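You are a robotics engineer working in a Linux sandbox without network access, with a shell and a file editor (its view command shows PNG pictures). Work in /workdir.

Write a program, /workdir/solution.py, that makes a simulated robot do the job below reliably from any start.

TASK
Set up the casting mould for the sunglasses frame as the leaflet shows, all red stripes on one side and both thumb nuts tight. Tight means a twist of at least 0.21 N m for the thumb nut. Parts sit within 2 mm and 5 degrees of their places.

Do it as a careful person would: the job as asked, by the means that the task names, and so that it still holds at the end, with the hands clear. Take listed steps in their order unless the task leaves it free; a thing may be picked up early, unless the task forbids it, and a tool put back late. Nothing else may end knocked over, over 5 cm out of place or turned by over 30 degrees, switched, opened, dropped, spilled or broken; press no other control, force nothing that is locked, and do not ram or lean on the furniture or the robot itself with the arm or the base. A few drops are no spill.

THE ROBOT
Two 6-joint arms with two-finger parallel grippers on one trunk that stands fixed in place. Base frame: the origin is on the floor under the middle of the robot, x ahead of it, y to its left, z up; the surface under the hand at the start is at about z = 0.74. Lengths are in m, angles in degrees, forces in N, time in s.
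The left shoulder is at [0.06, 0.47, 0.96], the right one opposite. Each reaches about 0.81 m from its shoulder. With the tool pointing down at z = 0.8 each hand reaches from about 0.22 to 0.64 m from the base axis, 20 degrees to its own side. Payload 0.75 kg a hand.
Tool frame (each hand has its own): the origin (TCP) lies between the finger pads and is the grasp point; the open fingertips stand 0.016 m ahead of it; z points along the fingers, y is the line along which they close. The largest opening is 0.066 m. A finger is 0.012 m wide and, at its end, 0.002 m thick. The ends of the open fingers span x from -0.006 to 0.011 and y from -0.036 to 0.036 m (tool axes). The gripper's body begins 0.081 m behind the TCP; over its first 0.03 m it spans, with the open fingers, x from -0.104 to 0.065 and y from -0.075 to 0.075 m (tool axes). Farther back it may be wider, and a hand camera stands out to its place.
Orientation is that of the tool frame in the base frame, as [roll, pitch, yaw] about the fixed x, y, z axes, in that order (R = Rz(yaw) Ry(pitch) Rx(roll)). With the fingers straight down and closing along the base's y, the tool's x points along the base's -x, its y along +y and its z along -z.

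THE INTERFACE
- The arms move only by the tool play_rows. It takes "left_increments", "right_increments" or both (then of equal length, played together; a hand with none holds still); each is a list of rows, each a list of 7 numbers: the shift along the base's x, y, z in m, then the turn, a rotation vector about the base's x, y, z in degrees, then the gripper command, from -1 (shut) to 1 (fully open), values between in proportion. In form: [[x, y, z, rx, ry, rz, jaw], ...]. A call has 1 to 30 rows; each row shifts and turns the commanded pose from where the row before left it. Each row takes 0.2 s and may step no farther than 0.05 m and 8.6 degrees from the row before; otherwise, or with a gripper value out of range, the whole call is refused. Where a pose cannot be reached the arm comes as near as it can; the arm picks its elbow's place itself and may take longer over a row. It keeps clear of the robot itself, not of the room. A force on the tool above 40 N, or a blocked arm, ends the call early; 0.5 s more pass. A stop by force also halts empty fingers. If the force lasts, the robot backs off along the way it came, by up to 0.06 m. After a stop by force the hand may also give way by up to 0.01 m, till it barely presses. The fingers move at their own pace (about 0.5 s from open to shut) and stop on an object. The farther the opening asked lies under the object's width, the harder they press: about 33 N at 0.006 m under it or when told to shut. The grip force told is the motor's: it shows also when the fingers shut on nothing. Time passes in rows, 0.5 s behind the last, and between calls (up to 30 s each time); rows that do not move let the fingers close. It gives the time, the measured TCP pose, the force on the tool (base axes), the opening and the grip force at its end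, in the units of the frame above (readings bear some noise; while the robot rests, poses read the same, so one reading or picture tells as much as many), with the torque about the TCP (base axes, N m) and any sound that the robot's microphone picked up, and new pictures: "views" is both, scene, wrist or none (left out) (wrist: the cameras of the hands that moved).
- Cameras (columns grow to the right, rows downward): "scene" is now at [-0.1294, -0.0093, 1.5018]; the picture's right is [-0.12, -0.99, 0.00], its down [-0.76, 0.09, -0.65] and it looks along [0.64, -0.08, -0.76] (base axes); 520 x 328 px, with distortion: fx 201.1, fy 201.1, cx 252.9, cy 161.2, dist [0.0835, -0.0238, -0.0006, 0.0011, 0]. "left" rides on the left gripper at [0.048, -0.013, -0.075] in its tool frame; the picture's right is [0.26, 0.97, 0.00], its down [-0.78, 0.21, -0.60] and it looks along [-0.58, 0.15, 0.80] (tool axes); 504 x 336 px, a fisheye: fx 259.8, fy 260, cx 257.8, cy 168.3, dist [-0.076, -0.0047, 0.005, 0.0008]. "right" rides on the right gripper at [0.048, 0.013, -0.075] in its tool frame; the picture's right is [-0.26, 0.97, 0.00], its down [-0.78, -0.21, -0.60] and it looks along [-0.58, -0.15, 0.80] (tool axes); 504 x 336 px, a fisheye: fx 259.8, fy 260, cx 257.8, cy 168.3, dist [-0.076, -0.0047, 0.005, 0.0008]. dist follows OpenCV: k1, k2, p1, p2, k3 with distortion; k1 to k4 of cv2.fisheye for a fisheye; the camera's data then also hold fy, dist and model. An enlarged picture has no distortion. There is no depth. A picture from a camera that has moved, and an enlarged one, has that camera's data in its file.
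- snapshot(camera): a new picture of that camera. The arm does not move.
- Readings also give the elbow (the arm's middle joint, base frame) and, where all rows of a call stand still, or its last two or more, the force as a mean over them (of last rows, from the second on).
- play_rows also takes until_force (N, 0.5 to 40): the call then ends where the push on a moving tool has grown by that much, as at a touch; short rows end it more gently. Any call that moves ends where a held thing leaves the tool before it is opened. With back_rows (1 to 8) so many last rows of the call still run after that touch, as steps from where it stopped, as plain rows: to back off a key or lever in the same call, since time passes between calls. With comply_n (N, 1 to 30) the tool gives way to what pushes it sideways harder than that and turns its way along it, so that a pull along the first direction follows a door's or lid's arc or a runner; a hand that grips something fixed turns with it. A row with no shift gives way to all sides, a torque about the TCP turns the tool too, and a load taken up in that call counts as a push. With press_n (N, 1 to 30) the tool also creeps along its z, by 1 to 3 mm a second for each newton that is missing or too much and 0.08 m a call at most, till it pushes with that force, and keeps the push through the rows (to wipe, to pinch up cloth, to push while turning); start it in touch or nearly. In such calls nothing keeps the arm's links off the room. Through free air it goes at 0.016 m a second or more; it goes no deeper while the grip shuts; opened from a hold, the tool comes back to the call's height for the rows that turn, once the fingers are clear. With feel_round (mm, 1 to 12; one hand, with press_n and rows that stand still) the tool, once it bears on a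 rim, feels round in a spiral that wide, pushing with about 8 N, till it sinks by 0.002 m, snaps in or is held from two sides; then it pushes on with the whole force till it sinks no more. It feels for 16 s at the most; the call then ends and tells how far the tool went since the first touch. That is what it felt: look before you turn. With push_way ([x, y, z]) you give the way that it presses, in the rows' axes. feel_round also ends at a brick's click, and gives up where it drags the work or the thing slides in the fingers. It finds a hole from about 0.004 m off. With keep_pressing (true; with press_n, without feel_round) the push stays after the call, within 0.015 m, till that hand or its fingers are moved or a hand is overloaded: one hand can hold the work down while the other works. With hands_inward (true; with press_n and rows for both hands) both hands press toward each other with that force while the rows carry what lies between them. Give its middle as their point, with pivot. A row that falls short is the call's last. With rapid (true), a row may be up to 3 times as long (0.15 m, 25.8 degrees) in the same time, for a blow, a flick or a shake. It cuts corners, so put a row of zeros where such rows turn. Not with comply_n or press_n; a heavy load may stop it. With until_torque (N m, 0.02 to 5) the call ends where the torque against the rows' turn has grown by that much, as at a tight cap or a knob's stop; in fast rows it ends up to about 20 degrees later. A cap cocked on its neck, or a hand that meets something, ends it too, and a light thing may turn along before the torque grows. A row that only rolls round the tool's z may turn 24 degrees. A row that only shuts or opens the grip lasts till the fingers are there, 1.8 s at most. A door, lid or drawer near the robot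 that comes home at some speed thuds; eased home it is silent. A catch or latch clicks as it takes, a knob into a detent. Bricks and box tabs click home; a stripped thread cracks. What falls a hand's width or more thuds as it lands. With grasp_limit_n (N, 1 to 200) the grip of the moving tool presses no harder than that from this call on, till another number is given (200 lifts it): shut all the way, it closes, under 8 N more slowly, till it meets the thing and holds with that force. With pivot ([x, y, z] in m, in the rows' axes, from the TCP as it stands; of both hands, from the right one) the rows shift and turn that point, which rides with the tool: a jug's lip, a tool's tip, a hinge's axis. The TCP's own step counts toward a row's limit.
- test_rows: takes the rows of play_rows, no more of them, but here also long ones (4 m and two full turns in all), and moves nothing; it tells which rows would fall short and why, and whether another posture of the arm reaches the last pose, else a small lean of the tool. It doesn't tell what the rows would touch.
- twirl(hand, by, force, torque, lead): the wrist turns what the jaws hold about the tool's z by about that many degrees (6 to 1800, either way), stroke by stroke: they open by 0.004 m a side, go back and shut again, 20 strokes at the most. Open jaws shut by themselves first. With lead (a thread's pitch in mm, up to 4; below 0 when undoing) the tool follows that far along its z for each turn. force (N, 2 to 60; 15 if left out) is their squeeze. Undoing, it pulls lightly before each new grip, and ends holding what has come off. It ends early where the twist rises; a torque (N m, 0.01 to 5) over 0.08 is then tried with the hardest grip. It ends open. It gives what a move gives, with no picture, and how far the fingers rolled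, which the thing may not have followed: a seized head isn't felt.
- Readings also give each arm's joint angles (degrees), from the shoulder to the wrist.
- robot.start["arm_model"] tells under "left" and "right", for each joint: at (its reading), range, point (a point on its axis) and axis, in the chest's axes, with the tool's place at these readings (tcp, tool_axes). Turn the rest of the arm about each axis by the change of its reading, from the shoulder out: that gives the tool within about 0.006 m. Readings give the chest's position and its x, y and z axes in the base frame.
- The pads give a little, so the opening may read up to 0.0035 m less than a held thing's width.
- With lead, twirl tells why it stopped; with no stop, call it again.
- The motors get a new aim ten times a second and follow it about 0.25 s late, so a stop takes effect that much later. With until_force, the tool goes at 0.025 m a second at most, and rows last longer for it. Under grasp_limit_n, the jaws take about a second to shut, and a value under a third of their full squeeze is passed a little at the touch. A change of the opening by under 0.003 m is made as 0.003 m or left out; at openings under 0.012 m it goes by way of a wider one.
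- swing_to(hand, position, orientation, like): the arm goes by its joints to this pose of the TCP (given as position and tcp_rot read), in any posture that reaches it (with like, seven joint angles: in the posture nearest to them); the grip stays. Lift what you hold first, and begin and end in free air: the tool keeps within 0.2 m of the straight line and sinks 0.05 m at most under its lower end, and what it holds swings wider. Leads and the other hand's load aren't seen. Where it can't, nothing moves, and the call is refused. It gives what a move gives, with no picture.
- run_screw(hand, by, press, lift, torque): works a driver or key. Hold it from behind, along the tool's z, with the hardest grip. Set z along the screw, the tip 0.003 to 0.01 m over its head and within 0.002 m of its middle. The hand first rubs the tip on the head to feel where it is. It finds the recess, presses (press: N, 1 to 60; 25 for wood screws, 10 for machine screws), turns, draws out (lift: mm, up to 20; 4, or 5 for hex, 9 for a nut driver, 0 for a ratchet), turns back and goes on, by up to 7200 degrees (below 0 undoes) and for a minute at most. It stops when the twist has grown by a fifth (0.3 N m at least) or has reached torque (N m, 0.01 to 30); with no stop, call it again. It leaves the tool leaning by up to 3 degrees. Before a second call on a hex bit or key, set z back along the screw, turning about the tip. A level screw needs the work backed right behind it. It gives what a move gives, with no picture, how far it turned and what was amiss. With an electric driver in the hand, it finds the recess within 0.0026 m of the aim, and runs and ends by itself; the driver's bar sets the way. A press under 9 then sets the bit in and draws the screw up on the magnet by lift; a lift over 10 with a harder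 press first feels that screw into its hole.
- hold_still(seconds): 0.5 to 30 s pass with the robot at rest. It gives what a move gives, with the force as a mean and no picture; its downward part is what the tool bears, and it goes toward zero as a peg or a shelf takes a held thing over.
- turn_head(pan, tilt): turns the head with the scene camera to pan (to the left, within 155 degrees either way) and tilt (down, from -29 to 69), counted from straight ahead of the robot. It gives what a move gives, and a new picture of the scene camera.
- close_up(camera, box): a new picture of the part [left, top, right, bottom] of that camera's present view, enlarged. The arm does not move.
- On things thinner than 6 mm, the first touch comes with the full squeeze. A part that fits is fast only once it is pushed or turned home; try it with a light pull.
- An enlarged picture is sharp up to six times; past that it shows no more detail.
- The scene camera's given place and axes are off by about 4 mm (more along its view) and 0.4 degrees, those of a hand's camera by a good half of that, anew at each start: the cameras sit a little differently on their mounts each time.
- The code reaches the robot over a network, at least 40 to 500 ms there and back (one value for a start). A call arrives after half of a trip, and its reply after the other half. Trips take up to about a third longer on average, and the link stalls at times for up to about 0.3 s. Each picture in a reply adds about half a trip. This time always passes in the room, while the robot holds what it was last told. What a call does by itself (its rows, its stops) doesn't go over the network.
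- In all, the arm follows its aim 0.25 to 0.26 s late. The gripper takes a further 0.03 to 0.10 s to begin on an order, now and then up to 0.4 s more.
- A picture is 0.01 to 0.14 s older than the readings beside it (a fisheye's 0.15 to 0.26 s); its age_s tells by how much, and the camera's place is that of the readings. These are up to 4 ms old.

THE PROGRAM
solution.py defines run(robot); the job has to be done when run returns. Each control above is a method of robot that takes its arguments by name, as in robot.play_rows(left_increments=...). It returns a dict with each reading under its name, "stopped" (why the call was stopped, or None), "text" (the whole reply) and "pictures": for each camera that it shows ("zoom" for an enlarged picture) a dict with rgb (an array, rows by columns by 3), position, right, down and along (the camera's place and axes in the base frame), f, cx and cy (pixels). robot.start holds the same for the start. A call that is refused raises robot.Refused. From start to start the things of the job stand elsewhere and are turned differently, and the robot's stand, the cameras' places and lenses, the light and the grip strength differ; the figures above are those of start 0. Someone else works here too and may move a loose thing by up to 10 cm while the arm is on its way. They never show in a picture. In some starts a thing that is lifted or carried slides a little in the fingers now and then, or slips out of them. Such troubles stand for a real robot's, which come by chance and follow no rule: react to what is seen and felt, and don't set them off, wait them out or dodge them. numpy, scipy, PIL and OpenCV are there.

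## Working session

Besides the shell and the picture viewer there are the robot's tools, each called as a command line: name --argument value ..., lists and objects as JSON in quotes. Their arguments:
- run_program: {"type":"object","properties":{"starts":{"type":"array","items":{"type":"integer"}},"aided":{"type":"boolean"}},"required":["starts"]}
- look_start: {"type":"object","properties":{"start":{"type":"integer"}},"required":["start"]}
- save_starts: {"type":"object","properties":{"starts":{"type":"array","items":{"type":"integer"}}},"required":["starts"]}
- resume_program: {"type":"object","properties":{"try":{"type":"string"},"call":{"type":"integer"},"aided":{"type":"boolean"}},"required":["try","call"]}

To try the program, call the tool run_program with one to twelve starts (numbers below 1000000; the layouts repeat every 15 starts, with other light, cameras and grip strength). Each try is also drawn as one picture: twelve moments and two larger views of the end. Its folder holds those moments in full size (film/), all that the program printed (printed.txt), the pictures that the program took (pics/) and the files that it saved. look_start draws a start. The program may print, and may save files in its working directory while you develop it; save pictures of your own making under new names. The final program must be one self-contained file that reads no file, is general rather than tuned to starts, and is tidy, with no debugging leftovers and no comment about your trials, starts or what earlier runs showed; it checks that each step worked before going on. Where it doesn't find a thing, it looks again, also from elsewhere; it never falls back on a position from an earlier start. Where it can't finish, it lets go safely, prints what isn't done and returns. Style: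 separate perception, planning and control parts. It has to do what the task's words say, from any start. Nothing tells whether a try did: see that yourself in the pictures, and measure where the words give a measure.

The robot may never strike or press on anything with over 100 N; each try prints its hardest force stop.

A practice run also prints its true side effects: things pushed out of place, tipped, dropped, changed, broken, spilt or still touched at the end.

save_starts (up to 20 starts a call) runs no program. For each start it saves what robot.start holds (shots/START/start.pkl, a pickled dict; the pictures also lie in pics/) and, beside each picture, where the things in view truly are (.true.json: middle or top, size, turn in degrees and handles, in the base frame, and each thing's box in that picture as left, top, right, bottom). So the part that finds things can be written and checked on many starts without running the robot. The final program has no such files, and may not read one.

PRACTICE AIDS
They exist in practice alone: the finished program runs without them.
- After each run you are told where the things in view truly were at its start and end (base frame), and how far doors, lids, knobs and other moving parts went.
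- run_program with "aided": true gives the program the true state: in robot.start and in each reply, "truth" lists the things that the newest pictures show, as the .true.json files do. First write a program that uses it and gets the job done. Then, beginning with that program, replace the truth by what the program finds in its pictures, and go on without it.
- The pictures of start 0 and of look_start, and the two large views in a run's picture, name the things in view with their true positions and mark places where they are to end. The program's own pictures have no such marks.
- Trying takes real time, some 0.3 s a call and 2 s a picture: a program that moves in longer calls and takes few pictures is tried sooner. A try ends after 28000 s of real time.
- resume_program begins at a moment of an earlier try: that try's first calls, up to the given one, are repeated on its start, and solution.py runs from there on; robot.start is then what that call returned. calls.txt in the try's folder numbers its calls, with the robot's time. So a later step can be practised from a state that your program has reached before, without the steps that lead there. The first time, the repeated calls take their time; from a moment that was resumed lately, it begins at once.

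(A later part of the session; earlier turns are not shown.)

```bash
cd /workdir; cat src/j_job.py
```

```text
class Job(Handling):
    """The steps of the leaflet, and what to do when one of them fails."""

    NEAR, TRIES = 0.40, 7

    def in_the_way(self, swept):
        bodies = [(each.solid, raised(each.pose, 1)) for each in swept]
        return [thing for thing in self.loose if clearance([(thing.solid, raised(thing.pose, 1))], bodies, 4 * MM) < 4 * MM]

    def put_aside(self, thing, keep_free=()):
        for action in (self.take, None)[bool(self.load):]:
            move = self.plan(thing, None, keep_free=keep_free)
            if move is None:
                raise Trouble("the %s cannot be put aside" % thing.kind.name)
            self.report("aside", thing, move)
            action(thing, move) if action else self.put_down(move.end)

    def pull_near(self):
        """Draws the bolster towards the robot, so that the hands can work on it nearly upright."""
        start = self.bolster.pose
        edge = self.table.places[self.table.top & (np.abs(self.table.places[..., 1] - start[1, 3]) < 0.13), 0].min()
        goal = flat_frame(max(self.NEAR, edge + 0.07), start[1, 3], TABLE, np.sign(yaw_of(start)) * np.pi / 2)
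        if start[0, 3] < goal[0, 3] + 0.025:
            return
        lane = [Thing(self.bolster.solid, pose) for pose in [start, *between(start, goal, 0.04)]]
        for thing in [self.load.thing] if self.load else self.in_the_way(lane):
            self.put_aside(thing, lane)
        holds = [self.reach_stud(arm, [each.pose for each in lane]) for arm in range(2)]
        for hand, _, _ in holds:
            hand.set_jaw(0, rest=4)
        for pose in between(self.bolster.pose, goal, 12 * MM):
            for hand, hold, _ in holds:
                hand.glide(pose @ hold, 3 * MM, free=False)
        right, left = (apply(hand.pose, point) for hand, _, point in holds)
        self.bolster.pose = flat_frame(*(right + left)[:2] / 2, TABLE, np.arctan2(*((left - right) * goal[1, 0])[1::-1]))
        for hand, _, _ in holds:
            hand.ease()
        for hand, _, _ in holds:
            self.withdraw(hand)
        self.sight_mould([self.cameras.wide("right")], self.bolster.middle)
        self.report("pulled", None, self.bolster.pose[:2, 3] / MM, yaw_of(self.bolster.pose) / DEG)

    def reach_stud(self, arm, lane):
        """Sets the open fingers of one hand round the stud on its side, so that they can follow it along the lane.

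        Gives the hand, its pose in the bolster's frame, and the point that pinches.
        """
        hand, grips, start = self.hands[SIDES[arm]], grips_of(STUD_FOOT), lane[0]
        foot = frame(None, np.array([STUD * (2 * arm - 1) * np.sign(start[1, 0]), 0, 14]) * MM)
        passing = [body for pose in lane for body in carried(start @ inverse(pose), self.obstacles(self.bolster))]
        first, *later = (Station([self.models[side] for side in SIDES], STUD_FOOT, grips, pose @ foot,
                                 passing + [self.bolster.body]) for pose in lane)
        first.costs += np.mean([station.costs for station in later], axis=0)
        first.costs[1 - arm] = np.inf
        move = first_move([first, first], grips)
        if move is None:
            raise Trouble("the %s hand does not reach the bolster" % hand.side)
        self.report("stud", None, move)
        hand.jaw, goal = 36 * MM, move.start @ move.grip.pose
        hold = inverse(start) @ goal
        self.travel(hand, shifted(goal, 65 * MM * way_in(goal)), rest=4)
        self.sight_mould([self.cameras.wide(hand.side)], move.start[:3, 3])
        hand.jaw = move.grip.opening(5 * MM)
        if not self.reach(hand, self.bolster.pose @ hold, move.grip.point):
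            raise Trouble("the %s hand does not get round the stud" % hand.side)
        return hand, hold, move.grip.point

    def review(self):
        """Looks over the small parts that stand free on the mould, which a hand may have brushed since they went in."""
        exposed = list(itertools.takewhile(lambda thing: thing.kind not in (None, CAVITY, COVER, BAR, NUT), self.mould[::-1]))
        for hand in self.hands.values():
            things = [thing for thing in exposed if (thing.middle[1] > self.bolster.middle[1] + 0.01) == (hand.side == "left")]
            if things:
                self.park(self.other(hand))
                next(self.look_round(hand, [np.mean([thing.middle for thing in things], axis=0)], 0.15), None)
                self.inspect(hand, things)

    def fetch(self, step):
        """Takes the best part for a step, or clears away what hinders that."""
        kind, seat = step[0], self.seat(step)
        if kind.large:
            self.review()
        if self.missing(kind):
            self.search_plate(kind) if kind.large else self.search(kind, *[self.last_seen[kind]] if kind in self.last_seen else [])
        parts = [thing for thing in self.loose if thing.kind is kind]
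        if not parts:
            raise Trouble("no %s is to be seen" % kind.name)
        swept = [Thing(kind.solid, raised(seat, height)) for height in np.linspace(0, kind.entry + 10 * MM, 4)]
        hindering = [thing for thing in self.in_the_way(swept) if thing.kind is not kind]
        if hindering:
            return self.put_aside(hindering[0], swept)
        parts = self.in_the_way(swept) or parts
        options = [(move, thing) for thing in parts if (move := self.plan(thing, seat))]
        if options:
            move, thing = min(options, key=lambda option: option[0].cost)
            self.report("plan", thing, move)
            in_place = np.linalg.norm(thing.middle - apply(seat, kind.solid.middle)) < 3 * MM and not kind.large
            return self.set_upright(thing, move, step) if in_place else self.take(thing, move)
        for thing, neighbour in itertools.product(parts, self.loose):
            near = np.linalg.norm(thing.middle - neighbour.middle) < 0.08 + neighbour.solid.radius
            if near and neighbour is not thing and self.plan(thing, seat, [neighbour]) and self.plan(neighbour, None):
                return self.put_aside(neighbour)
        raise Trouble("no hand can bring the %s to its place" % kind.name)

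    def deliver(self, step):
        """Brings the load to its place, or to where it can be taken anew."""
        thing = self.load.thing
        move = self.plan(thing, self.seat(step)) if thing.kind is step[0] and self.load.failures < 2 else None
        self.report("replan", thing, move)
        if move is None:
            self.put_aside(thing)
        elif move.final:
            self.insert(step, inverse(self.seat(step)) @ move.end)
        else:
            self.put_down(move.end)

    def grip_nut(self, nut):
        """Sees how far down its stud a nut is, and grips it. Gives the hand and the joint angles of its stroke."""
        side, holds = turning_stroke([self.models[side] for side in SIDES], nut.pose, self.obstacles(nut))
        hand, seat = self.hands[side], self.seat(nut.step)[2, 3]
        self.report("stroke", nut, side, len(holds), np.arccos(-holds[0][2, 2]) / DEG)
        self.park(self.other(hand))
        hand.jaw = 40 * MM
        self.travel(hand, raised(nut.pose @ holds[0], 36 * MM), rest=4)
        pictures = self.look_at(hand, nut, nut.pose)
        seen = self.sight_mould(pictures, nut.middle, nut)[0]
        match = fit(pictures, carried(seen, [nut.body]), seen @ nut.pose, FLAT * [0.3, 0.3, 3, 1, 1, 1], carried(seen, self.obstacles(nut)))
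        if match.support < 0.5:
            raise Trouble("the thumb nut is not to be seen on its stud")
        height = np.clip((match.motion @ nut.pose)[2, 3] - seat, 0, THREAD)
        nut.pose, nut.snug = raised(nut.pose, seat + height - nut.pose[2, 3]), nut.snug and height < 1.5 * MM
        self.report("nut", nut, height / MM, self.bolster.pose[:2, 3] / MM, match)
        if not self.reach(hand, seen @ nut.pose @ holds[0], PINCH):
            raise Trouble("the fingers do not get round the thumb nut")
        hand.set_jaw(0, rest=4)
        if abs(hand.width - 26.7 * MM) > 2.5 * MM:
            raise Trouble("the fingers missed the thumb nut")
        path = hand.model.joints_for(seen @ nut.pose @ holds)
        return hand, path - path[0] + hand.q

    def tighten(self, nut):
        """Gives a nut one stroke: a long one until it meets its seat, after that a slow one until it resists enough.

        The hand springs back a little when it is stopped, so the slow stroke goes on a little farther.
        """
        hand, path = self.grip_nut(nut)
        if nut.snug:
            path = ndimage.zoom(path[:10], (3, 1), order=1)
            nut.done = bool(hand.follow(path[1:-8], 1, False, until_torque=TIGHT + 0.01))
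            self.report("turned", nut, "slow", nut.done, hand.torque[2], hand.width)
            hand.follow(path[np.abs(path - hand.q)[:-1, 5].argmin() + 1:][:8], 2, False)
            nut.snug = hand.torque[2] > TIGHT / 2
        else:
            nut.snug = bool(hand.follow(path[1:], 1, False, until_torque=0.12))
        self.report("turned", nut, nut.snug, hand.torque[2], hand.width, hand.q[5] / DEG)
        hand.ease()
        self.withdraw(hand)

    def advance(self, step):
        """One action towards a step of the leaflet."""
        placed = [thing for thing in self.mould if thing.step == step]
        if self.load:
            self.deliver(step)
        elif placed:
            self.tighten(placed[0])
        else:
            self.fetch(step)

    def recover(self):
        """Gets the hands free after a mishap, and notes what has been dropped or moved."""
        for hand in self.hands.values():
            hand.ease()
            load = self.load if self.load and self.load.hand is hand else None
            if load and not load.is_held:
                self.loose.remove(load.thing)
                self.last_seen[load.thing.kind], self.load, load = load.pose[:3, 3], None, None
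            if load:
                load.failures += 1
                self.lift()
            elif self.passage(hand).room(hand.q) < 10 * MM:
                self.withdraw(hand)
        if self.mould_is_lost:
            self.search_mould()
            self.mould_is_lost = False

    def persist(self, action, *arguments):
        """Tries an action; tells what went wrong, if anything did."""
        try:
            action(*arguments)
        except (Trouble, self.robot.Refused) as trouble:
            self.report("TROUBLE", None, trouble)
            self.recover()
            return trouble
        return None

    def steps_left(self):
        return [step for step in LEAFLET if not any(thing.step == step and thing.done for thing in self.mould)]

    def assemble(self):
        tries = dict.fromkeys(LEAFLET, 0)
        while steps := self.steps_left():
            self.report("step" if not self.load else "carry", None, LEAFLET.index(steps[0]), steps[0][0].name)
            trouble = self.persist(self.advance, steps[0])
            tries[steps[0]] += 1 if trouble else 0.25
            if tries[steps[0]] > self.TRIES:
                raise trouble or Trouble("the %s does not get to its place" % steps[0][0].name)
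```

```bash
cd /workdir; cat src/i_job.py
```

```text
# How a part that does not go on is led round while it is pushed: each round's radius in mm and its force in N.
FEELING = ((0.7, 3), (1.3, 3), (0.7, 8), (2, 3), (2.8, 3), (0.7, 14))
PUSHING = ((0.6, 4), (0.6, 9), (0.6, 16))


class Load:
    """A part in a hand: the grip that took it and its pose in the tool's frame."""

    def __init__(self, hand, thing, grip, held):
        self.hand, self.thing, self.grip, self.held, self.failures = hand, thing, grip, held, 0

    @property
    def pose(self):
        return self.hand.pose @ self.held

    @property
    def is_held(self):
        return abs(self.hand.width + 1 * MM - self.grip.width) < 3.5 * MM

    def tool_at(self, pose, height=0.0):
        return raised(pose, height) @ inverse(self.held)


class Handling(Workplace):
    """Taking parts, setting them down and putting them into the mould."""

    def __init__(self, robot):
        super().__init__(robot)
        self.last_seen, self.mould_is_lost = {}, False

    def seat(self, step):
        return self.bolster.pose @ frame(None, np.array(step[1:]) * MM)

    def plan(self, thing, seat, without=(), keep_free=()):
        kind, obstacles = thing.kind, self.obstacles(thing, *without)
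        models, grips = [self.models[side] for side in SIDES], grips_of(kind)
        if self.load:
            grip = self.load.grip
            grips = [Grip(inverse(self.load.held), grip.point, grip.line, grip.width), *grips]
            start = InHand(SIDES.index(self.load.hand.side), grips)
        else:
            start = Station(models, kind, grips, thing.pose, obstacles)
        return plan_move(models, thing, grips, start, seat, obstacles,
                         lambda: open_spots(self.table, [*self.things(thing), *keep_free], kind.solid.radius))

    def look_at(self, hand, thing, pose):
        """A wide and an enlarged picture, the better one for this part first."""
        pictures = [self.cameras.wide(hand.side), self.cameras.close(hand.side, apply(pose, thing.solid.corners), 14)]
        return pictures if thing.kind.large else pictures[::-1]

    def lose(self, thing, why):
        self.loose.remove(thing)
        self.last_seen[thing.kind] = thing.middle
        raise Trouble("the %s %s" % (thing.kind.name, why))

    def reach(self, hand, goal, point):
        """Lowers the open fingers round something; tells whether they got there."""
        hand.glide(hand.poised(goal, point, 30 * MM * way_in(goal)))
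        for height, tolerance in ((19, 1.2), (8, 1.2), (2.5, 1.5), (0, 1.5)):
            hand.settle(shifted(goal, height * MM * way_in(goal)), point, tolerance * MM, free=height > 5)
        self.report("pinch", None, hand.error(goal, point))
        return np.linalg.norm(hand.error(goal, point)[:3]) < 4 * MM

    def pinch(self, thing, move):
        """Shuts the fingers on a part. Gives the pictures that it was aimed at by."""
        hand, grip = self.hands[move.side], move.grip
        self.park(self.other(hand))
        thing.pose, hand.jaw = move.start, max(grip.opening(8 * MM), 36 * MM)
        above = raised(thing.pose @ grip.pose @ frame(None, (0, 0, -0.022)), 0.018)
        self.travel(hand, raised(above, self.passage(hand).rise(above)), rest=4)
        pictures, stands = self.look_at(hand, thing, thing.pose), abs(thing.pose[2, 2]) > 0.999
        match = fit(pictures, [thing.body], frame(None, thing.middle),
                    FLAT * ([1, 1, 1, 1, 1, 1.5] if stands else [1, 1, 1.5, 6, 6, 2]), self.obstacles(thing))
        if match.support < 0.45:
            self.lose(thing, "is not where it was")
        thing.pose, hand.jaw = match.motion @ thing.pose, grip.opening(3 * MM)
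        if not self.reach(hand, thing.pose @ grip.pose, grip.point):
            self.lose(thing, "could not be reached")
        thing.home = thing.pose if thing.home is None else thing.home
        hand.set_jaw(0, rest=4)
        self.load = Load(hand, thing, grip, grip.squeezed(inverse(hand.pose) @ thing.pose))
        if not self.load.is_held:
            raise Trouble("the fingers missed the %s" % thing.kind.name)
        return pictures

    def take(self, thing, move):
        self.pinch(thing, move)
        askew = move.grip.squeezed(inverse(self.load.hand.pose) @ thing.pose, flat=False)
        self.lift()
        self.check_hold(self.look_at(self.load.hand, thing, self.load.pose), askew)

    def lift(self):
        """Raises the load until it is clear of the table, and of the studs if it is on them."""
        load = self.load
        place = apply(inverse(self.bolster.pose), load.pose[:3, 3])
        on_mould = (np.abs(place[:2]) < [0.11, 0.03]).all()
        height = max((STUD_TOP + 12) * MM - place[2], 0) if on_mould else 35 * MM
        load.hand.glide(raised(load.hand.pose, height), 3 * MM, rest=3, free=not on_mould)

    def check_hold(self, pictures, *other_guesses):
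        """Sees how the part sits in the fingers; it may have slid there."""
        load, options = self.load, []
        tool = load.hand.model.true_pose(pictures[0].joints)
        guesses = [(load.held, (1, 0.4, 0.8, 1.5, 3, 1.5), 0.03), (load.held, (3.5, 0.5, 3.5, 2, 8, 2), 0)]
        for held, spread, bonus in guesses + [(held, (2, 0.5, 1.5, 4, 3, 1.5), 0) for held in other_guesses]:
            match = fit(pictures, [(load.thing.solid, tool @ held)], tool @ frame(None, load.grip.point),
                        np.array(spread) * np.repeat([MM, DEG], 3), self.obstacles(load.thing))
            options.append((match.support + bonus, inverse(tool) @ match.motion @ tool @ held))
        support, held = max(options, key=lambda option: option[0])
        if support < 0.5:
            raise Trouble("the %s is not to be seen in the fingers" % load.thing.kind.name)
        load.held = held

    def let_go(self, pose):
        hand, self.load.thing.pose = self.load.hand, pose
        hand.ease()
        self.load = None
        self.withdraw(hand)

    def withdraw(self, hand):
        hand.set_jaw(max(hand.width + 7 * MM, 12.5 * MM), rest=3)
        hand.glide(shifted(hand.pose, 35 * MM * way_in(hand.pose)), 3 * MM, rest=3)

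    def put_down(self, pose):
        load = self.load
        self.travel(load.hand, load.hand.poised(load.tool_at(pose), load.grip.point, 30 * MM * UP), rest=3)
        self.check_hold(self.look_at(load.hand, load.thing, load.pose))
        for height in (18, 9, 4, 1, -2):
            load.hand.nudge(load.tool_at(pose, height * MM), load.grip.point, free=height > 2)
        self.let_go(shifted(pose, (load.pose[:3, 3] - pose[:3, 3]) * [1, 1, 0]))

    def sight_mould(self, pictures, point, *doubtful):
        """Notes where the mould stands. Gives the motion from there to where these pictures show its uppermost plate."""
        parts, anchor = [thing for thing in self.mould if thing not in doubtful], frame(None, point)
        if self.load:
            self.load.thing.pose = self.load.pose
        others, pictures = self.obstacles(*parts), sorted(pictures, key=lambda picture: picture.focal[0])
        bodies = [thing.body for thing in parts]
        whole = fit(pictures, bodies, anchor, FLAT * [1, 1, 2, 1, 1, 0.6], others)
        if whole.support < 0.64:
            whole = max(whole, fit(pictures, bodies, anchor, FLAT * [4, 4, 2, 1, 1, 2.5], others), key=lambda match: match.support)
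        if whole.support < 0.55:
            self.mould_is_lost = True
            raise Trouble("the mould is not where it was")
        plate = next((thing for thing in parts[::-1] if thing.kind in (CAVITY, COVER)), self.bolster)
        others += [(thing.solid, whole.motion @ thing.pose) for thing in parts if thing is not plate]
        match = align(pictures, [(plate.solid, whole.motion @ plate.pose)], anchor, FLAT / [3, 3, 1, 2, 2, 5], (4, 2), others)
        back = inverse(self.move_mould(whole.motion, point))
        return whole.motion @ back, match.motion @ whole.motion @ back

    def insert(self, step, turn):
        """Puts the load into its place, turned as planned."""
        load = self.load
        hand, thing, kind = load.hand, load.thing, load.thing.kind
        foot = kind.solid.middle * [1, 1, 0] + UP * kind.height * (turn[2, 2] < 0)
        mouth = shifted(load.tool_at(self.seat(step) @ turn, kind.entry), -0.065 * self.bolster.pose[:3, 1] * kind.large)
        self.travel(hand, hand.poised(mouth, apply(load.held, foot), 26 * MM * UP))
        hand.nudge(raised(mouth, 15 * MM), apply(load.held, foot), rest=4)
        pictures = self.look_at(hand, thing, load.pose)
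        self.check_hold(pictures)
        seen = self.sight_mould(pictures, apply(raised(self.seat(step) @ turn, kind.entry), foot))[kind not in (BAR, WASHER, NUT)]
        goal, tip = load.tool_at(seen @ self.seat(step) @ turn), apply(load.held, foot)
        poised = hand.poised(raised(goal, kind.entry / 2), tip, (kind.entry / 2 + 14 * MM) * UP)
        if np.abs(hand.error(poised, tip) / np.repeat([6 * MM, 1 * DEG], 3)).max() > 1:
            hand.glide(poised)
        end = max(THREAD * (kind is NUT), self.headroom(goal))
        level, goal = self.sink(hand, goal, tip, kind.entry, end)
        if level > (kind.slip + 2 * MM if kind.large else end + kind.entry - 2.5 * MM):
            raise Trouble("the %s does not go into its place" % kind.name)
        self.leave(step, turn, raised(goal, end))

    def headroom(self, goal):
        """How far above its goal the hand has to stop, lest the fingertips meet the mould."""
        load = self.load
        return next((height for height in np.arange(0, load.thing.kind.slip, 1 * MM) if clearance(
            hand_bodies(raised(goal, height), load.hand.width), self.obstacles(load.thing), 1 * MM) > 0), load.thing.kind.slip)

    def sink(self, hand, goal, tip, entry, end):
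        """Lowers a part from the mouth of its place, feeling about where it does not go on.

        Gives the height at which it has stopped, and the goal as the place has guided it.
        """
        hand.nudge(raised(goal, entry + 8 * MM), tip)
        hand.settle(raised(goal, entry + 3.5 * MM), tip, 0.4 * MM)
        self.report("near", None, hand.error(raised(goal, entry), tip))
        level = entry
        while level > end + 1.5 * MM:
            needed = max(level - 2.2 * MM, end + 1.5 * MM)
            hand.nudge(raised(goal, max(level - (4 if level > entry - 3 * MM else 7) * MM, end - 1 * MM)), tip, free=False)
            self.report("sink", None, hand.error(goal, tip))
            for radius, force in FEELING if hand.error(goal, tip)[2] > end + 3.5 * MM else PUSHING:
                if hand.error(goal, tip)[2] > needed:
                    hand.bear([shifted(goal, offset) for offset in ring(0, radius * MM, 10) + [0]], tip, force)
                    self.report("bear", None, radius, force, hand.error(goal, tip))
            level = hand.error(goal, tip)[2]
            if level > needed:
                break
            goal = shifted(goal, hand.error(goal, tip)[:3] * [0.3, 0.3, 0])
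        hand.bear([goal], tip, 4)
        self.report("home", None, hand.error(goal, tip))
        return hand.error(goal, tip)[2], goal

    def leave(self, step, turn, goal):
        """Lets go of a part in its place. It would wedge if the fingers still drew it aside."""
        hand, thing, point = self.load.hand, self.load.thing, self.load.grip.point
        for _ in range(0 if thing.kind.large else 4):
            if np.hypot(*hand.error(goal, point)[:2]) > 0.6 * MM:
                hand.bear([goal], point, 2)
                self.report("centre", None, hand.error(goal, point))
        self.let_go(raised(self.seat(step) @ turn, THREAD * (thing.kind is NUT)))
        self.loose.remove(thing)
        self.mould.append(thing)
        thing.step, thing.done = step, thing.kind is not NUT
        self.inspect(hand, [thing])

    def set_upright(self, thing, move, step):
        """Rights a part that leans in its place. If it is wedged there, pulling it out would lift the plate."""
        seen = self.sight_mould(self.pinch(thing, move), thing.middle)[1]
        turn = max(thing.kind.alike, key=lambda turn: np.sum((self.seat(step) @ turn * thing.pose)[:3, :3]))
        goal = self.load.tool_at(seen @ self.seat(step) @ turn)
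        self.load.hand.bear([goal], move.grip.point, 4)
        self.leave(step, turn, goal)

    def study(self, hand, thing):
        """Pictures of a part in the mould, with their camera's pose in the mould's own frame."""
        pictures = self.look_at(hand, thing, thing.pose)
        seen = self.sight_mould(pictures, thing.middle, thing)[1]
        back = inverse(seen @ self.bolster.pose)
        return [Picture(picture.data, back @ picture.pose, carried(back, picture.blockers)) for picture in pictures]

    def measure(self, pictures, thing):
        """A part's pose in the mould, what share of its tolerance it is off its place, and the match that tells so."""
        back = inverse(self.bolster.pose)
        foot = frame(None, apply(back, thing.middle) - UP * thing.kind.height / 2)
        match = fit(pictures, carried(back, [thing.body]), foot, np.array([0.5, 0.5, 2, 3, 3, 1.5]) * np.repeat([MM, DEG], 3),
                    carried(back, self.obstacles(thing)))
        pose = self.bolster.pose @ match.motion @ back @ thing.pose
        off, lean = apply(pose, thing.solid.corners) - apply(thing.pose, thing.solid.corners), np.hypot(*match.motion[:2, 2])
        self.report("seat", thing, "side %.1f high %.1f..%.1f lean %.1f" % (np.linalg.norm(off[:, :2], axis=1).max() / MM, off[:, 2].min() / MM, off[:, 2].max() / MM, lean / DEG), match, len(pictures))
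        return pose, max(np.linalg.norm(off[:, :2], axis=1).max() / (2 * MM), off[:, 2].max() / (2 * MM), lean / (3 * DEG)), match

    def inspect(self, hand, things):
        """Looks at parts in the mould, in doubt from several sides. One that is not in its place counts as loose again."""
        if Passage(hand.model, OPEN, [], self.obstacles()).room(hand.q, 3 * MM) >= 3 * MM:
            hand.set_jaw(OPEN, rest=3)
        views, findings = {thing: [] for thing in things}, {}
        for _ in itertools.chain([None], self.look_round(hand, [np.mean([thing.middle for thing in things], axis=0)] * 3, 0.15)):
            for thing in list(views):
                views[thing][:0] = self.study(hand, thing)
                findings[thing] = _, off, match = self.measure(views[thing], thing)
                if off < 0.75 and match.support > 0.6 and match.count > 25:
                    del views[thing], findings[thing]
            if not views:
                return
        for thing, (pose, off, match) in findings.items():
            if match.support < 0.45 or off > 1 + 0.2 * thing.faults:
                self.mould.remove(thing)
                self.loose.append(thing)
                thing.pose, thing.step, thing.done, thing.faults = pose, None, False, thing.faults + 1
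                if match.support < 0.45:
                    self.lose(thing, "is not to be seen in its place")
                raise Trouble("the %s does not sit right" % thing.kind.name)
```

```bash
cd /workdir; cat src/h_place.py src/g_control.py
```

```text
# ======================================================================================
# The job
# ======================================================================================

FLAT = np.r_[2 * MM, 2 * MM, 0.5 * MM, 0.3 * DEG, 0.3 * DEG, 1.5 * DEG]
SMALL_KINDS = [BLUE_CORE, YELLOW_CORE, FUNNEL, NOSE_CORE, NUT, INSERT, WASHER, RISER, CORE_PIN, GUIDE_PIN]


def ring(centre, radius, count):
    return [centre + rot_z(2 * np.pi * k / count) @ [0, radius, 0] for k in range(count)]


class Workplace:
    """The robot, what is known of the room, and the looks and free moves that find it out."""

    def __init__(self, robot):
        self.robot = robot
        self.models = {side: ArmModel(side, robot.start) for side in SIDES}
        self.hands = {side: Hand(robot, self.models[side]) for side in SIDES}
        self.calibration = Calibration(self.models)
        self.cameras = Cameras(robot, self.hands, self.calibration)
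        self.chance = np.random.default_rng(1)
        self.table = self.bolster = self.load = None
        self.boards, self.uprights, self.loose, self.mould, self.tints = [], [], [], [], {}

    def report(self, *what):
        pass

    def things(self, *without):
        return [thing for thing in self.boards + self.uprights + self.loose + self.mould if thing not in without]

    def obstacles(self, *without):
        return [thing.body for thing in self.things(*without)]

    def other(self, hand):
        return self.hands[SIDES[hand.side == SIDES[0]]]

    def other_arm(self, hand):
        other = self.other(hand)
        return arm_bodies(other.model, other.q, other.width)

    def passage(self, hand):
        load = [self.load] if self.load and self.load.hand is hand else []
        return Passage(hand.model, max(hand.jaw, hand.width), [(each.thing.solid, each.held) for each in load],
                       self.obstacles(*(each.thing for each in load)) + self.other_arm(hand))

    def travel(self, hand, pose, rest=0):
        passage = self.passage(hand)
        up, down = passage.rise(hand.pose), passage.rise(pose)
        if up:
            hand.glide(raised(hand.pose, up))
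        hand.sweep(*passage.route(hand.q, hand.model.joints_for(raised(pose, down))), rest=0 if down else rest)
        if down:
            hand.glide(pose, rest=rest)

    def park(self, hand):
        pose = frame(tool_axes(0, 0, 0), (0.25, 0.42 if hand.side == "left" else -0.46, 1.05))
        if np.abs(hand.error(pose, PINCH)).max() > 0.05:
            self.travel(hand, pose)

    def find_furniture(self):
        """Finds the bolster, the boards, the plates, the wall and the leaflet with the head's camera."""
        for tilt in (44, 36, 52):
            self.robot.turn_head(pan=0, tilt=tilt)
            self.table = TableMap(self.cameras.wide("scene"))
            bolsters = self.table.rectangles("grey", 14 * MM, (0.248, 0.09))
            boards = self.table.rectangles("wood", 12 * MM, (0.25, 0.25), 2)
            if bolsters and len(boards) == 2:
                break
        else:
            raise Trouble("the bolster plate and the two boards are not to be seen")
        self.bolster = Thing(bolster_shape(), bolsters[0], colours=["pale"])
        self.mould = [self.bolster]
        self.boards = [Thing(board_shape(), pose) for pose in sorted(boards, key=lambda pose: pose[1, 3])]
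        self.uprights = self.table.uprights(self.bolster.pose, self.boards + self.mould)
        for kind in (CAVITY, COVER, BAR):
            for pose in self.table.rectangles(kind.colour, BLOCKS + kind.height, np.ptp(kind.solid.corners, axis=0)[:2]):
                self.loose.append(Thing(kind.solid, raised(pose, BLOCKS), kind))
        pictures = []
        for thing in self.loose + self.mould + self.boards:
            pictures.append(self.cameras.close("scene", apply(thing.pose, thing.solid.corners)))
            lay_flat(pictures[-1:], thing, self.obstacles(thing), self.table.tint)
        return pictures[-3:]

    def look_round(self, hand, targets, distance=0.19):
        """Shows each target to the hand's camera from a side of its own."""
        for target in targets:
            pose = viewpoint(hand.model, target, distance + self.chance.uniform(0, 0.05), self.obstacles() + self.other_arm(hand), self.chance)
            if pose is not None:
                self.travel(hand, pose, rest=4)
                yield target

    def survey(self):
        """Finds the furniture, the errors of arms and cameras, and the parts."""
        for side in SIDES[::-1]:
            self.park(self.hands[side])
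        wide = self.find_furniture()
        fixed, close = self.mould + self.boards, []
        for picture in wide:
            self.calibration.sight(picture, fixed, self.loose, 0.2 * DEG)
        middle, right, left = (thing.pose[:3, 3] + 15 * MM * UP for thing in fixed)
        tours = {"left": [left + (0, -0.08, 0), left, left + (0.03, -0.06, 0), left + (-0.04, -0.1, 0)]
                 + [middle + (0, y, 0) for y in (0.1, 0.06, 0.02, 0.08)],
                 "right": [middle + (0, y, 0) for y in (-0.12, -0.04, 0.02, -0.08)] + ring(right, 0.15, 11) + ring(right, 0.05, 2)}
        for side, tour in tours.items():
            hand, mounts = self.hands[side], []
            for target in self.look_round(hand, tour):
                wide.append(self.cameras.wide(side))
                mounts.append(self.calibration.find_mount(wide[-1], hand.width))
                hand.model.seen_mount = frame(hand.model.given_mount[:3, :3], np.median(mounts, axis=0))
                self.calibration.sight(wide[-1], fixed, self.loose, (2.5 if len(mounts) < 4 else 1) * DEG)
                self.calibration.solve()
                if side == "right":
                    close.append(self.cameras.close(side, target, border=140))
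            self.tints[side] = table_tint([picture for picture in wide if picture.camera == side], self.table)
            self.park(hand)
        self.calibration.sightings = []
        for picture in wide:
            self.calibration.sight(picture, fixed, self.loose, 0.2 * DEG)
        self.calibration.solve()
        for plate in self.loose:
            views = [picture for picture in wide if picture.camera == "left"][:4]
            plate.pose = fit(views, [plate.body], plate.pose, FLAT * [5, 5, 1, 1, 1, 1], self.obstacles(plate)).motion @ plate.pose
        close = [self.cameras.picture(picture.camera, picture.data, OPEN) for picture in close]
        pegs = [(peg_shape(), self.boards[0].pose @ frame(rot_z(k * np.pi / 2))) for k in range(4)]
        self.boards.append(Thing(*max(pegs, key=lambda body: align(close, [body], body[1], FLAT / 3, (4, 2)).support)))
        self.pick_out(SMALL_KINDS, close + self.overviews(right), right)

    def overviews(self, centre):
        """Enlarged pictures of the table round a place, from the head."""
        self.tints["scene"] = self.table.tint
        return [self.cameras.close("scene", centre + [[0, 0, 0], [x, y, 0], [x, 0, 0], [0, y, 0]], 2)
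                for x in (-0.2, 0.2) for y in (-0.2, 0.2)]

    def missing(self, kind):
        return sum(step[0] is kind for step in LEAFLET) - sum(thing.kind is kind for thing in self.loose + self.mould)

    def pick_out(self, kinds, pictures, centre):
        for kind in kinds:
            if self.missing(kind):
                volume = Volume(pictures, self.tints, centre[:2] - 0.2, centre[:2] + 0.2, kind.colour, self.things())
                self.loose += pick_out(kind, self.missing(kind), volume, pictures, self.things(), self.chance)

    def search(self, kind, *likely):
        """Looks for a small part, first where it is likely to be and then all over the table."""
        x, y = self.bolster.pose[:2, 3]
        for place in [*likely, *((x + dx, y + dy) for dy in (0, -0.28, -0.45, 0.28) for dx in (-0.12, 0.08))]:
            if self.missing(kind):
                centre = np.r_[place[:2], TABLE + 15 * MM]
                hand = self.hands["left" if centre[1] > 0.03 else "right"]
                self.park(self.other(hand))
                hand.jaw = OPEN
                pictures = [self.cameras.close(hand.side, target, border=140)
                            for target in self.look_round(hand, [centre] + ring(centre, 0.07, 6))]
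                self.pick_out([kind] + [other for other in SMALL_KINDS if other is not kind], pictures, centre)

    def search_plate(self, kind):
        """Looks for a plate from the head, and then from several sides with the nearer hand."""
        for hand in self.hands.values():
            self.park(hand)
        table = TableMap(self.cameras.wide("scene"))
        for pose in table.rectangles(kind.colour, BOARD + kind.height, np.ptp(kind.solid.corners, axis=0)[:2], 3):
            plate = Thing(kind.solid, raised(pose, BOARD), kind)
            if self.missing(kind) and np.linalg.norm((plate.middle - self.bolster.middle)[:2]) > 0.06:
                pictures = [self.cameras.close("scene", apply(plate.pose, kind.solid.corners), 12)]
                lay_flat(pictures, plate, self.obstacles(), table.tint)
                hand = self.hands["left" if plate.middle[1] > -0.04 else "right"]
                pictures += [self.cameras.wide(hand.side) for _ in self.look_round(hand, ring(plate.middle, 0.04, 3))]
                match = fit(pictures[::-1], [plate.body], plate.pose, np.repeat([7 * MM, 3 * DEG], 3), self.obstacles())
                plate.pose = match.motion @ plate.pose
                self.loose += [plate] * bool(match.support > 0.55)

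    def search_mould(self):
        """Finds the mould again from the head, after it has been pushed or moved."""
        for hand in self.hands.values():
            self.park(hand)
        table, options = TableMap(self.cameras.wide("scene")), []
        for pose in [self.bolster.pose] + table.rectangles("grey", 14 * MM, (0.248, 0.09), 2):
            pose = pose @ frame(rot_z(np.pi * (pose[:3, 0] @ self.bolster.pose[:3, 0] < 0)))
            motion, picture = pose @ inverse(self.bolster.pose), self.cameras.close("scene", apply(pose, self.bolster.solid.corners), 12)
            match = fit([picture], [(thing.solid, motion @ thing.pose) for thing in self.mould], pose,
                        np.r_[10 * MM, 10 * MM, 0.3 * MM, 0.05 * DEG, 0.05 * DEG, 4 * DEG], self.obstacles(*self.mould))
            options.append((match.support, match.motion @ motion))
        self.move_mould(max(options, key=lambda option: option[0])[1], self.bolster.middle)

    def move_mould(self, motion, point):
        """Notes that the mould has slid on the table as this motion carries the point; gives that slide."""
        slide = flat_frame(*apply(motion, point)[:2], point[2], yaw_of(motion)) @ frame(None, -point)
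        for thing in self.mould:
            thing.pose = slide @ thing.pose
        return slide


# ======================================================================================
# Control
# ======================================================================================

class Hand:
    """Moves one arm to true poses, making up for the sag and friction of its joints.

    A joint sticks until its aim leads it by a certain play, which grows with the load that it bears.
    """

    SAG = np.array([0, 0.18, 0.1, 0.3, 0.3, 0]) * DEG
    PLAY = np.array([0.12, 0.55, 0.36, 0.1, 0.11, 0.15]) * DEG
    PLAY_BY_LOAD = np.array([0, 0.065, 0, 0, 0, 0]) * DEG
    IDLE_LEAD = np.array([0.7, 0.75, 0, 0.7, 0.7, 0.7])

    def __init__(self, robot, model):
        self.robot, self.model, self.side = robot, model, model.side
        self.jaw = OPEN
        self.read(robot.start)
        self.command = raised(model.forward(self.q), 7 * MM)

    @property
    def pose(self):
        return self.model.true_pose(self.q)

    def read(self, reply):
        axes = Rotation.from_euler("xyz", reply[self.side + "_tcp_rot"], degrees=True).as_matrix()
        self.q = self.model.backward(frame(axes, reply[self.side + "_position"]))
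        self.width = reply[self.side + "_width"]
        self.force = np.array(reply[self.side + "_contact_force"])
        self.torque = np.array(reply[self.side + "_ft_torque"])

    def band(self, q):
        """The aim at which the joints rest here without friction, and their play to either side of it."""
        load = self.model.load(q)
        return q - self.SAG * load, self.PLAY + self.PLAY_BY_LOAD * np.abs(load)

    def play(self, commands, rest=0, **options):
        """Runs through commanded poses, a row each, and tells why it was stopped, if it was."""
        rows, jaw = [], 2 * self.jaw / OPEN - 1
        for command in commands:
            shift = command[:3, 3] - self.command[:3, 3]
            turn = rotation_vector(command[:3, :3] @ self.command[:3, :3].T) / DEG
            parts = int(max(np.linalg.norm(shift) / 0.049, np.linalg.norm(turn) / 8.5)) + 1
            rows += [[*(shift / parts), *(turn / parts), jaw]] * parts
            self.command = command
        rows += [[0.0] * 6 + [jaw]] * rest
        for first in range(0, len(rows), 30):
            reply = self.robot.play_rows(**{self.side + "_increments": rows[first:first + 30]}, **options)
            self.read(reply)
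            if reply["stopped"] or "out of reach" in reply["text"]:
                self.command = self.model.forward(self.q)
                if not (reply["stopped"] and "until_torque" in options):
                    raise Trouble("the %s arm was stopped: %s" % (self.side, reply["stopped"] or "out of reach"))
                return reply["stopped"]
        return None

    def follow(self, path, rest=0, free=True, **options):
        """Runs through joint angles, a row each. Where a joint turns back, its play is taken up first."""
        start = last = self.q
        middle, play = self.band(last)
        lead = (self.model.backward(self.command) - middle) / play
        gentle = np.abs(np.diff([start, *path], axis=0)).max() < 2 * DEG
        travels, aims = np.ptp([start, *path], axis=0) > 0.03 * DEG, []
        idle = self.IDLE_LEAD + np.eye(6)[ELBOW] * (0 if free else 9)
        for q in path:
            wanted = np.where(travels & (np.abs(q - last) > 0.002 * DEG), np.sign(q - last), np.clip(lead, -idle, idle))
            if gentle and (np.abs(wanted - lead) * play).max() > 0.5 * DEG:
                aims += [middle + play * (lead + (wanted - lead) * share) for share in (0.55, 0.9)]
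            last, lead = q, wanted
            middle, play = self.band(q)
            aims.append(middle + play * lead)
        stopped = self.play([self.model.forward(aim) for aim in aims], rest, **options)
        if free and not stopped:
            self.learn(aims[-1], lead, self.q - start)
        return stopped

    def learn(self, aim, lead, moved):
        """Corrects the belief about the commanded pose by where the joints came to rest in free air."""
        middle, play = self.band(self.q)
        slid = (moved * lead >= 0) & (np.abs(moved) > np.where(np.abs(lead) == 1, 0.04, 0.12) * DEG)
        aim = np.where(slid, (aim + middle + play * np.sign(moved)) / 2, np.clip(aim, middle - play, middle + play))
        self.command = self.model.forward(aim)

    def sweep(self, *goals, rest=0):
        """Goes by the joints through these joint angles."""
        path = [self.q]
        for goal in goals:
            ends = [self.model.forward(q)[:3, 3] for q in (path[-1], goal)]
            count = int(max(np.abs(goal - path[-1]).max() / (7 * DEG), np.linalg.norm(ends[1] - ends[0]) / 0.035)) + 2
            shares = np.linspace(0, 1, count + 1)[1:]
            path += list(path[-1] + np.outer((shares + (1 - np.cos(np.pi * shares)) / 2) / 2, goal - path[-1]))
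        return self.follow(path[1:], rest)

    def glide(self, goal, step=5 * MM, rest=0, free=True):
        """Goes on a straight line to a true pose."""
        return self.follow(self.model.joints_for(np.array(between(self.pose, goal, step))), rest, free)

    def error(self, goal, point):
        """How far a point that rides with the tool is from where it should be, and how far the tool is turned."""
        return np.r_[apply(self.pose, point) - apply(goal, point), rotation_vector(self.pose[:3, :3] @ goal[:3, :3].T)]

    def poised(self, goal, point, offset):
        """A pose off the goal from which the elbow need not move to get there."""
        return self.model.true_pose(self.model.posture(shifted(goal, offset), point, self.model.joints_for(goal), [ELBOW]))

    def nudge(self, goal, point, rest=1, free=True):
        """A short, slow move with the elbow still. The shoulder does not turn back for a small error of height.

        Where something holds the point up, the wrist would push it outward; so it aims inward when it may touch.
        """
        error, arm = self.error(goal, point), apply(goal, point) - self.model.shoulder
        if not free:
            goal = shifted(goal, 0.4 * max(error[2], 0) * arm[2] * arm * [1, 1, 0] / (arm[:2] @ arm[:2]))
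        target = self.model.posture(goal, point, self.q, [ELBOW, SHOULDER][:1 + (-3 * MM < error[2] < 0.8 * MM)])
        count = int(np.linalg.norm(error[:3]) / (1.5 * MM)) + 1
        return self.follow(np.linspace(self.q, target, count + 1)[1:], rest, free)

    def settle(self, goal, point, tolerance, free=True):
        """Nudges until the point is over its goal."""
        for _ in range(6):
            self.nudge(goal, point, free=free)
            error = self.error(goal, point)
            if np.hypot(*error[:2]) < tolerance and error[2] < 1.5 * MM:
                break

    def bear(self, goals, point, force):
        """Pushes down with this force while the light joints lead the point through the goals, and stops pushing."""
        points, axes, tool = self.model.chain(self.q)
        push = -force * self.SAG * np.cross(axes, apply(tool, point) - points)[:, 2]
        before, last, aims = self.model.backward(self.command), self.q, []
        for goal in goals:
            q = self.model.posture(goal, point, self.q, [ELBOW, SHOULDER])
            middle, play = self.band(q)
            aim = middle + play * (np.clip((q - last) / (0.03 * DEG), -1, 1) + np.eye(6)[SHOULDER])
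            last, aim[ELBOW] = q, before[ELBOW]
            aims.append(aim + push)
        count = int(force / 4) + 3
        aims = [*np.linspace(before, aims[0], count)[1:-1], *aims, aims[-1], *np.linspace(aims[-1], aims[-1] - push, count)[:-1]]
        self.play([self.model.forward(aim) for aim in [*aims, aim]])

    def ease(self):
        """Stops pushing."""
        middle, play = self.band(self.q)
        self.play([self.model.forward(np.clip(self.model.backward(self.command), middle - 0.8 * play, middle + 0.8 * play))], 1)

    def set_jaw(self, width, rest=1, **options):
        self.jaw = float(np.clip(width, 0, OPEN))
        return self.play([], rest, **options)
```

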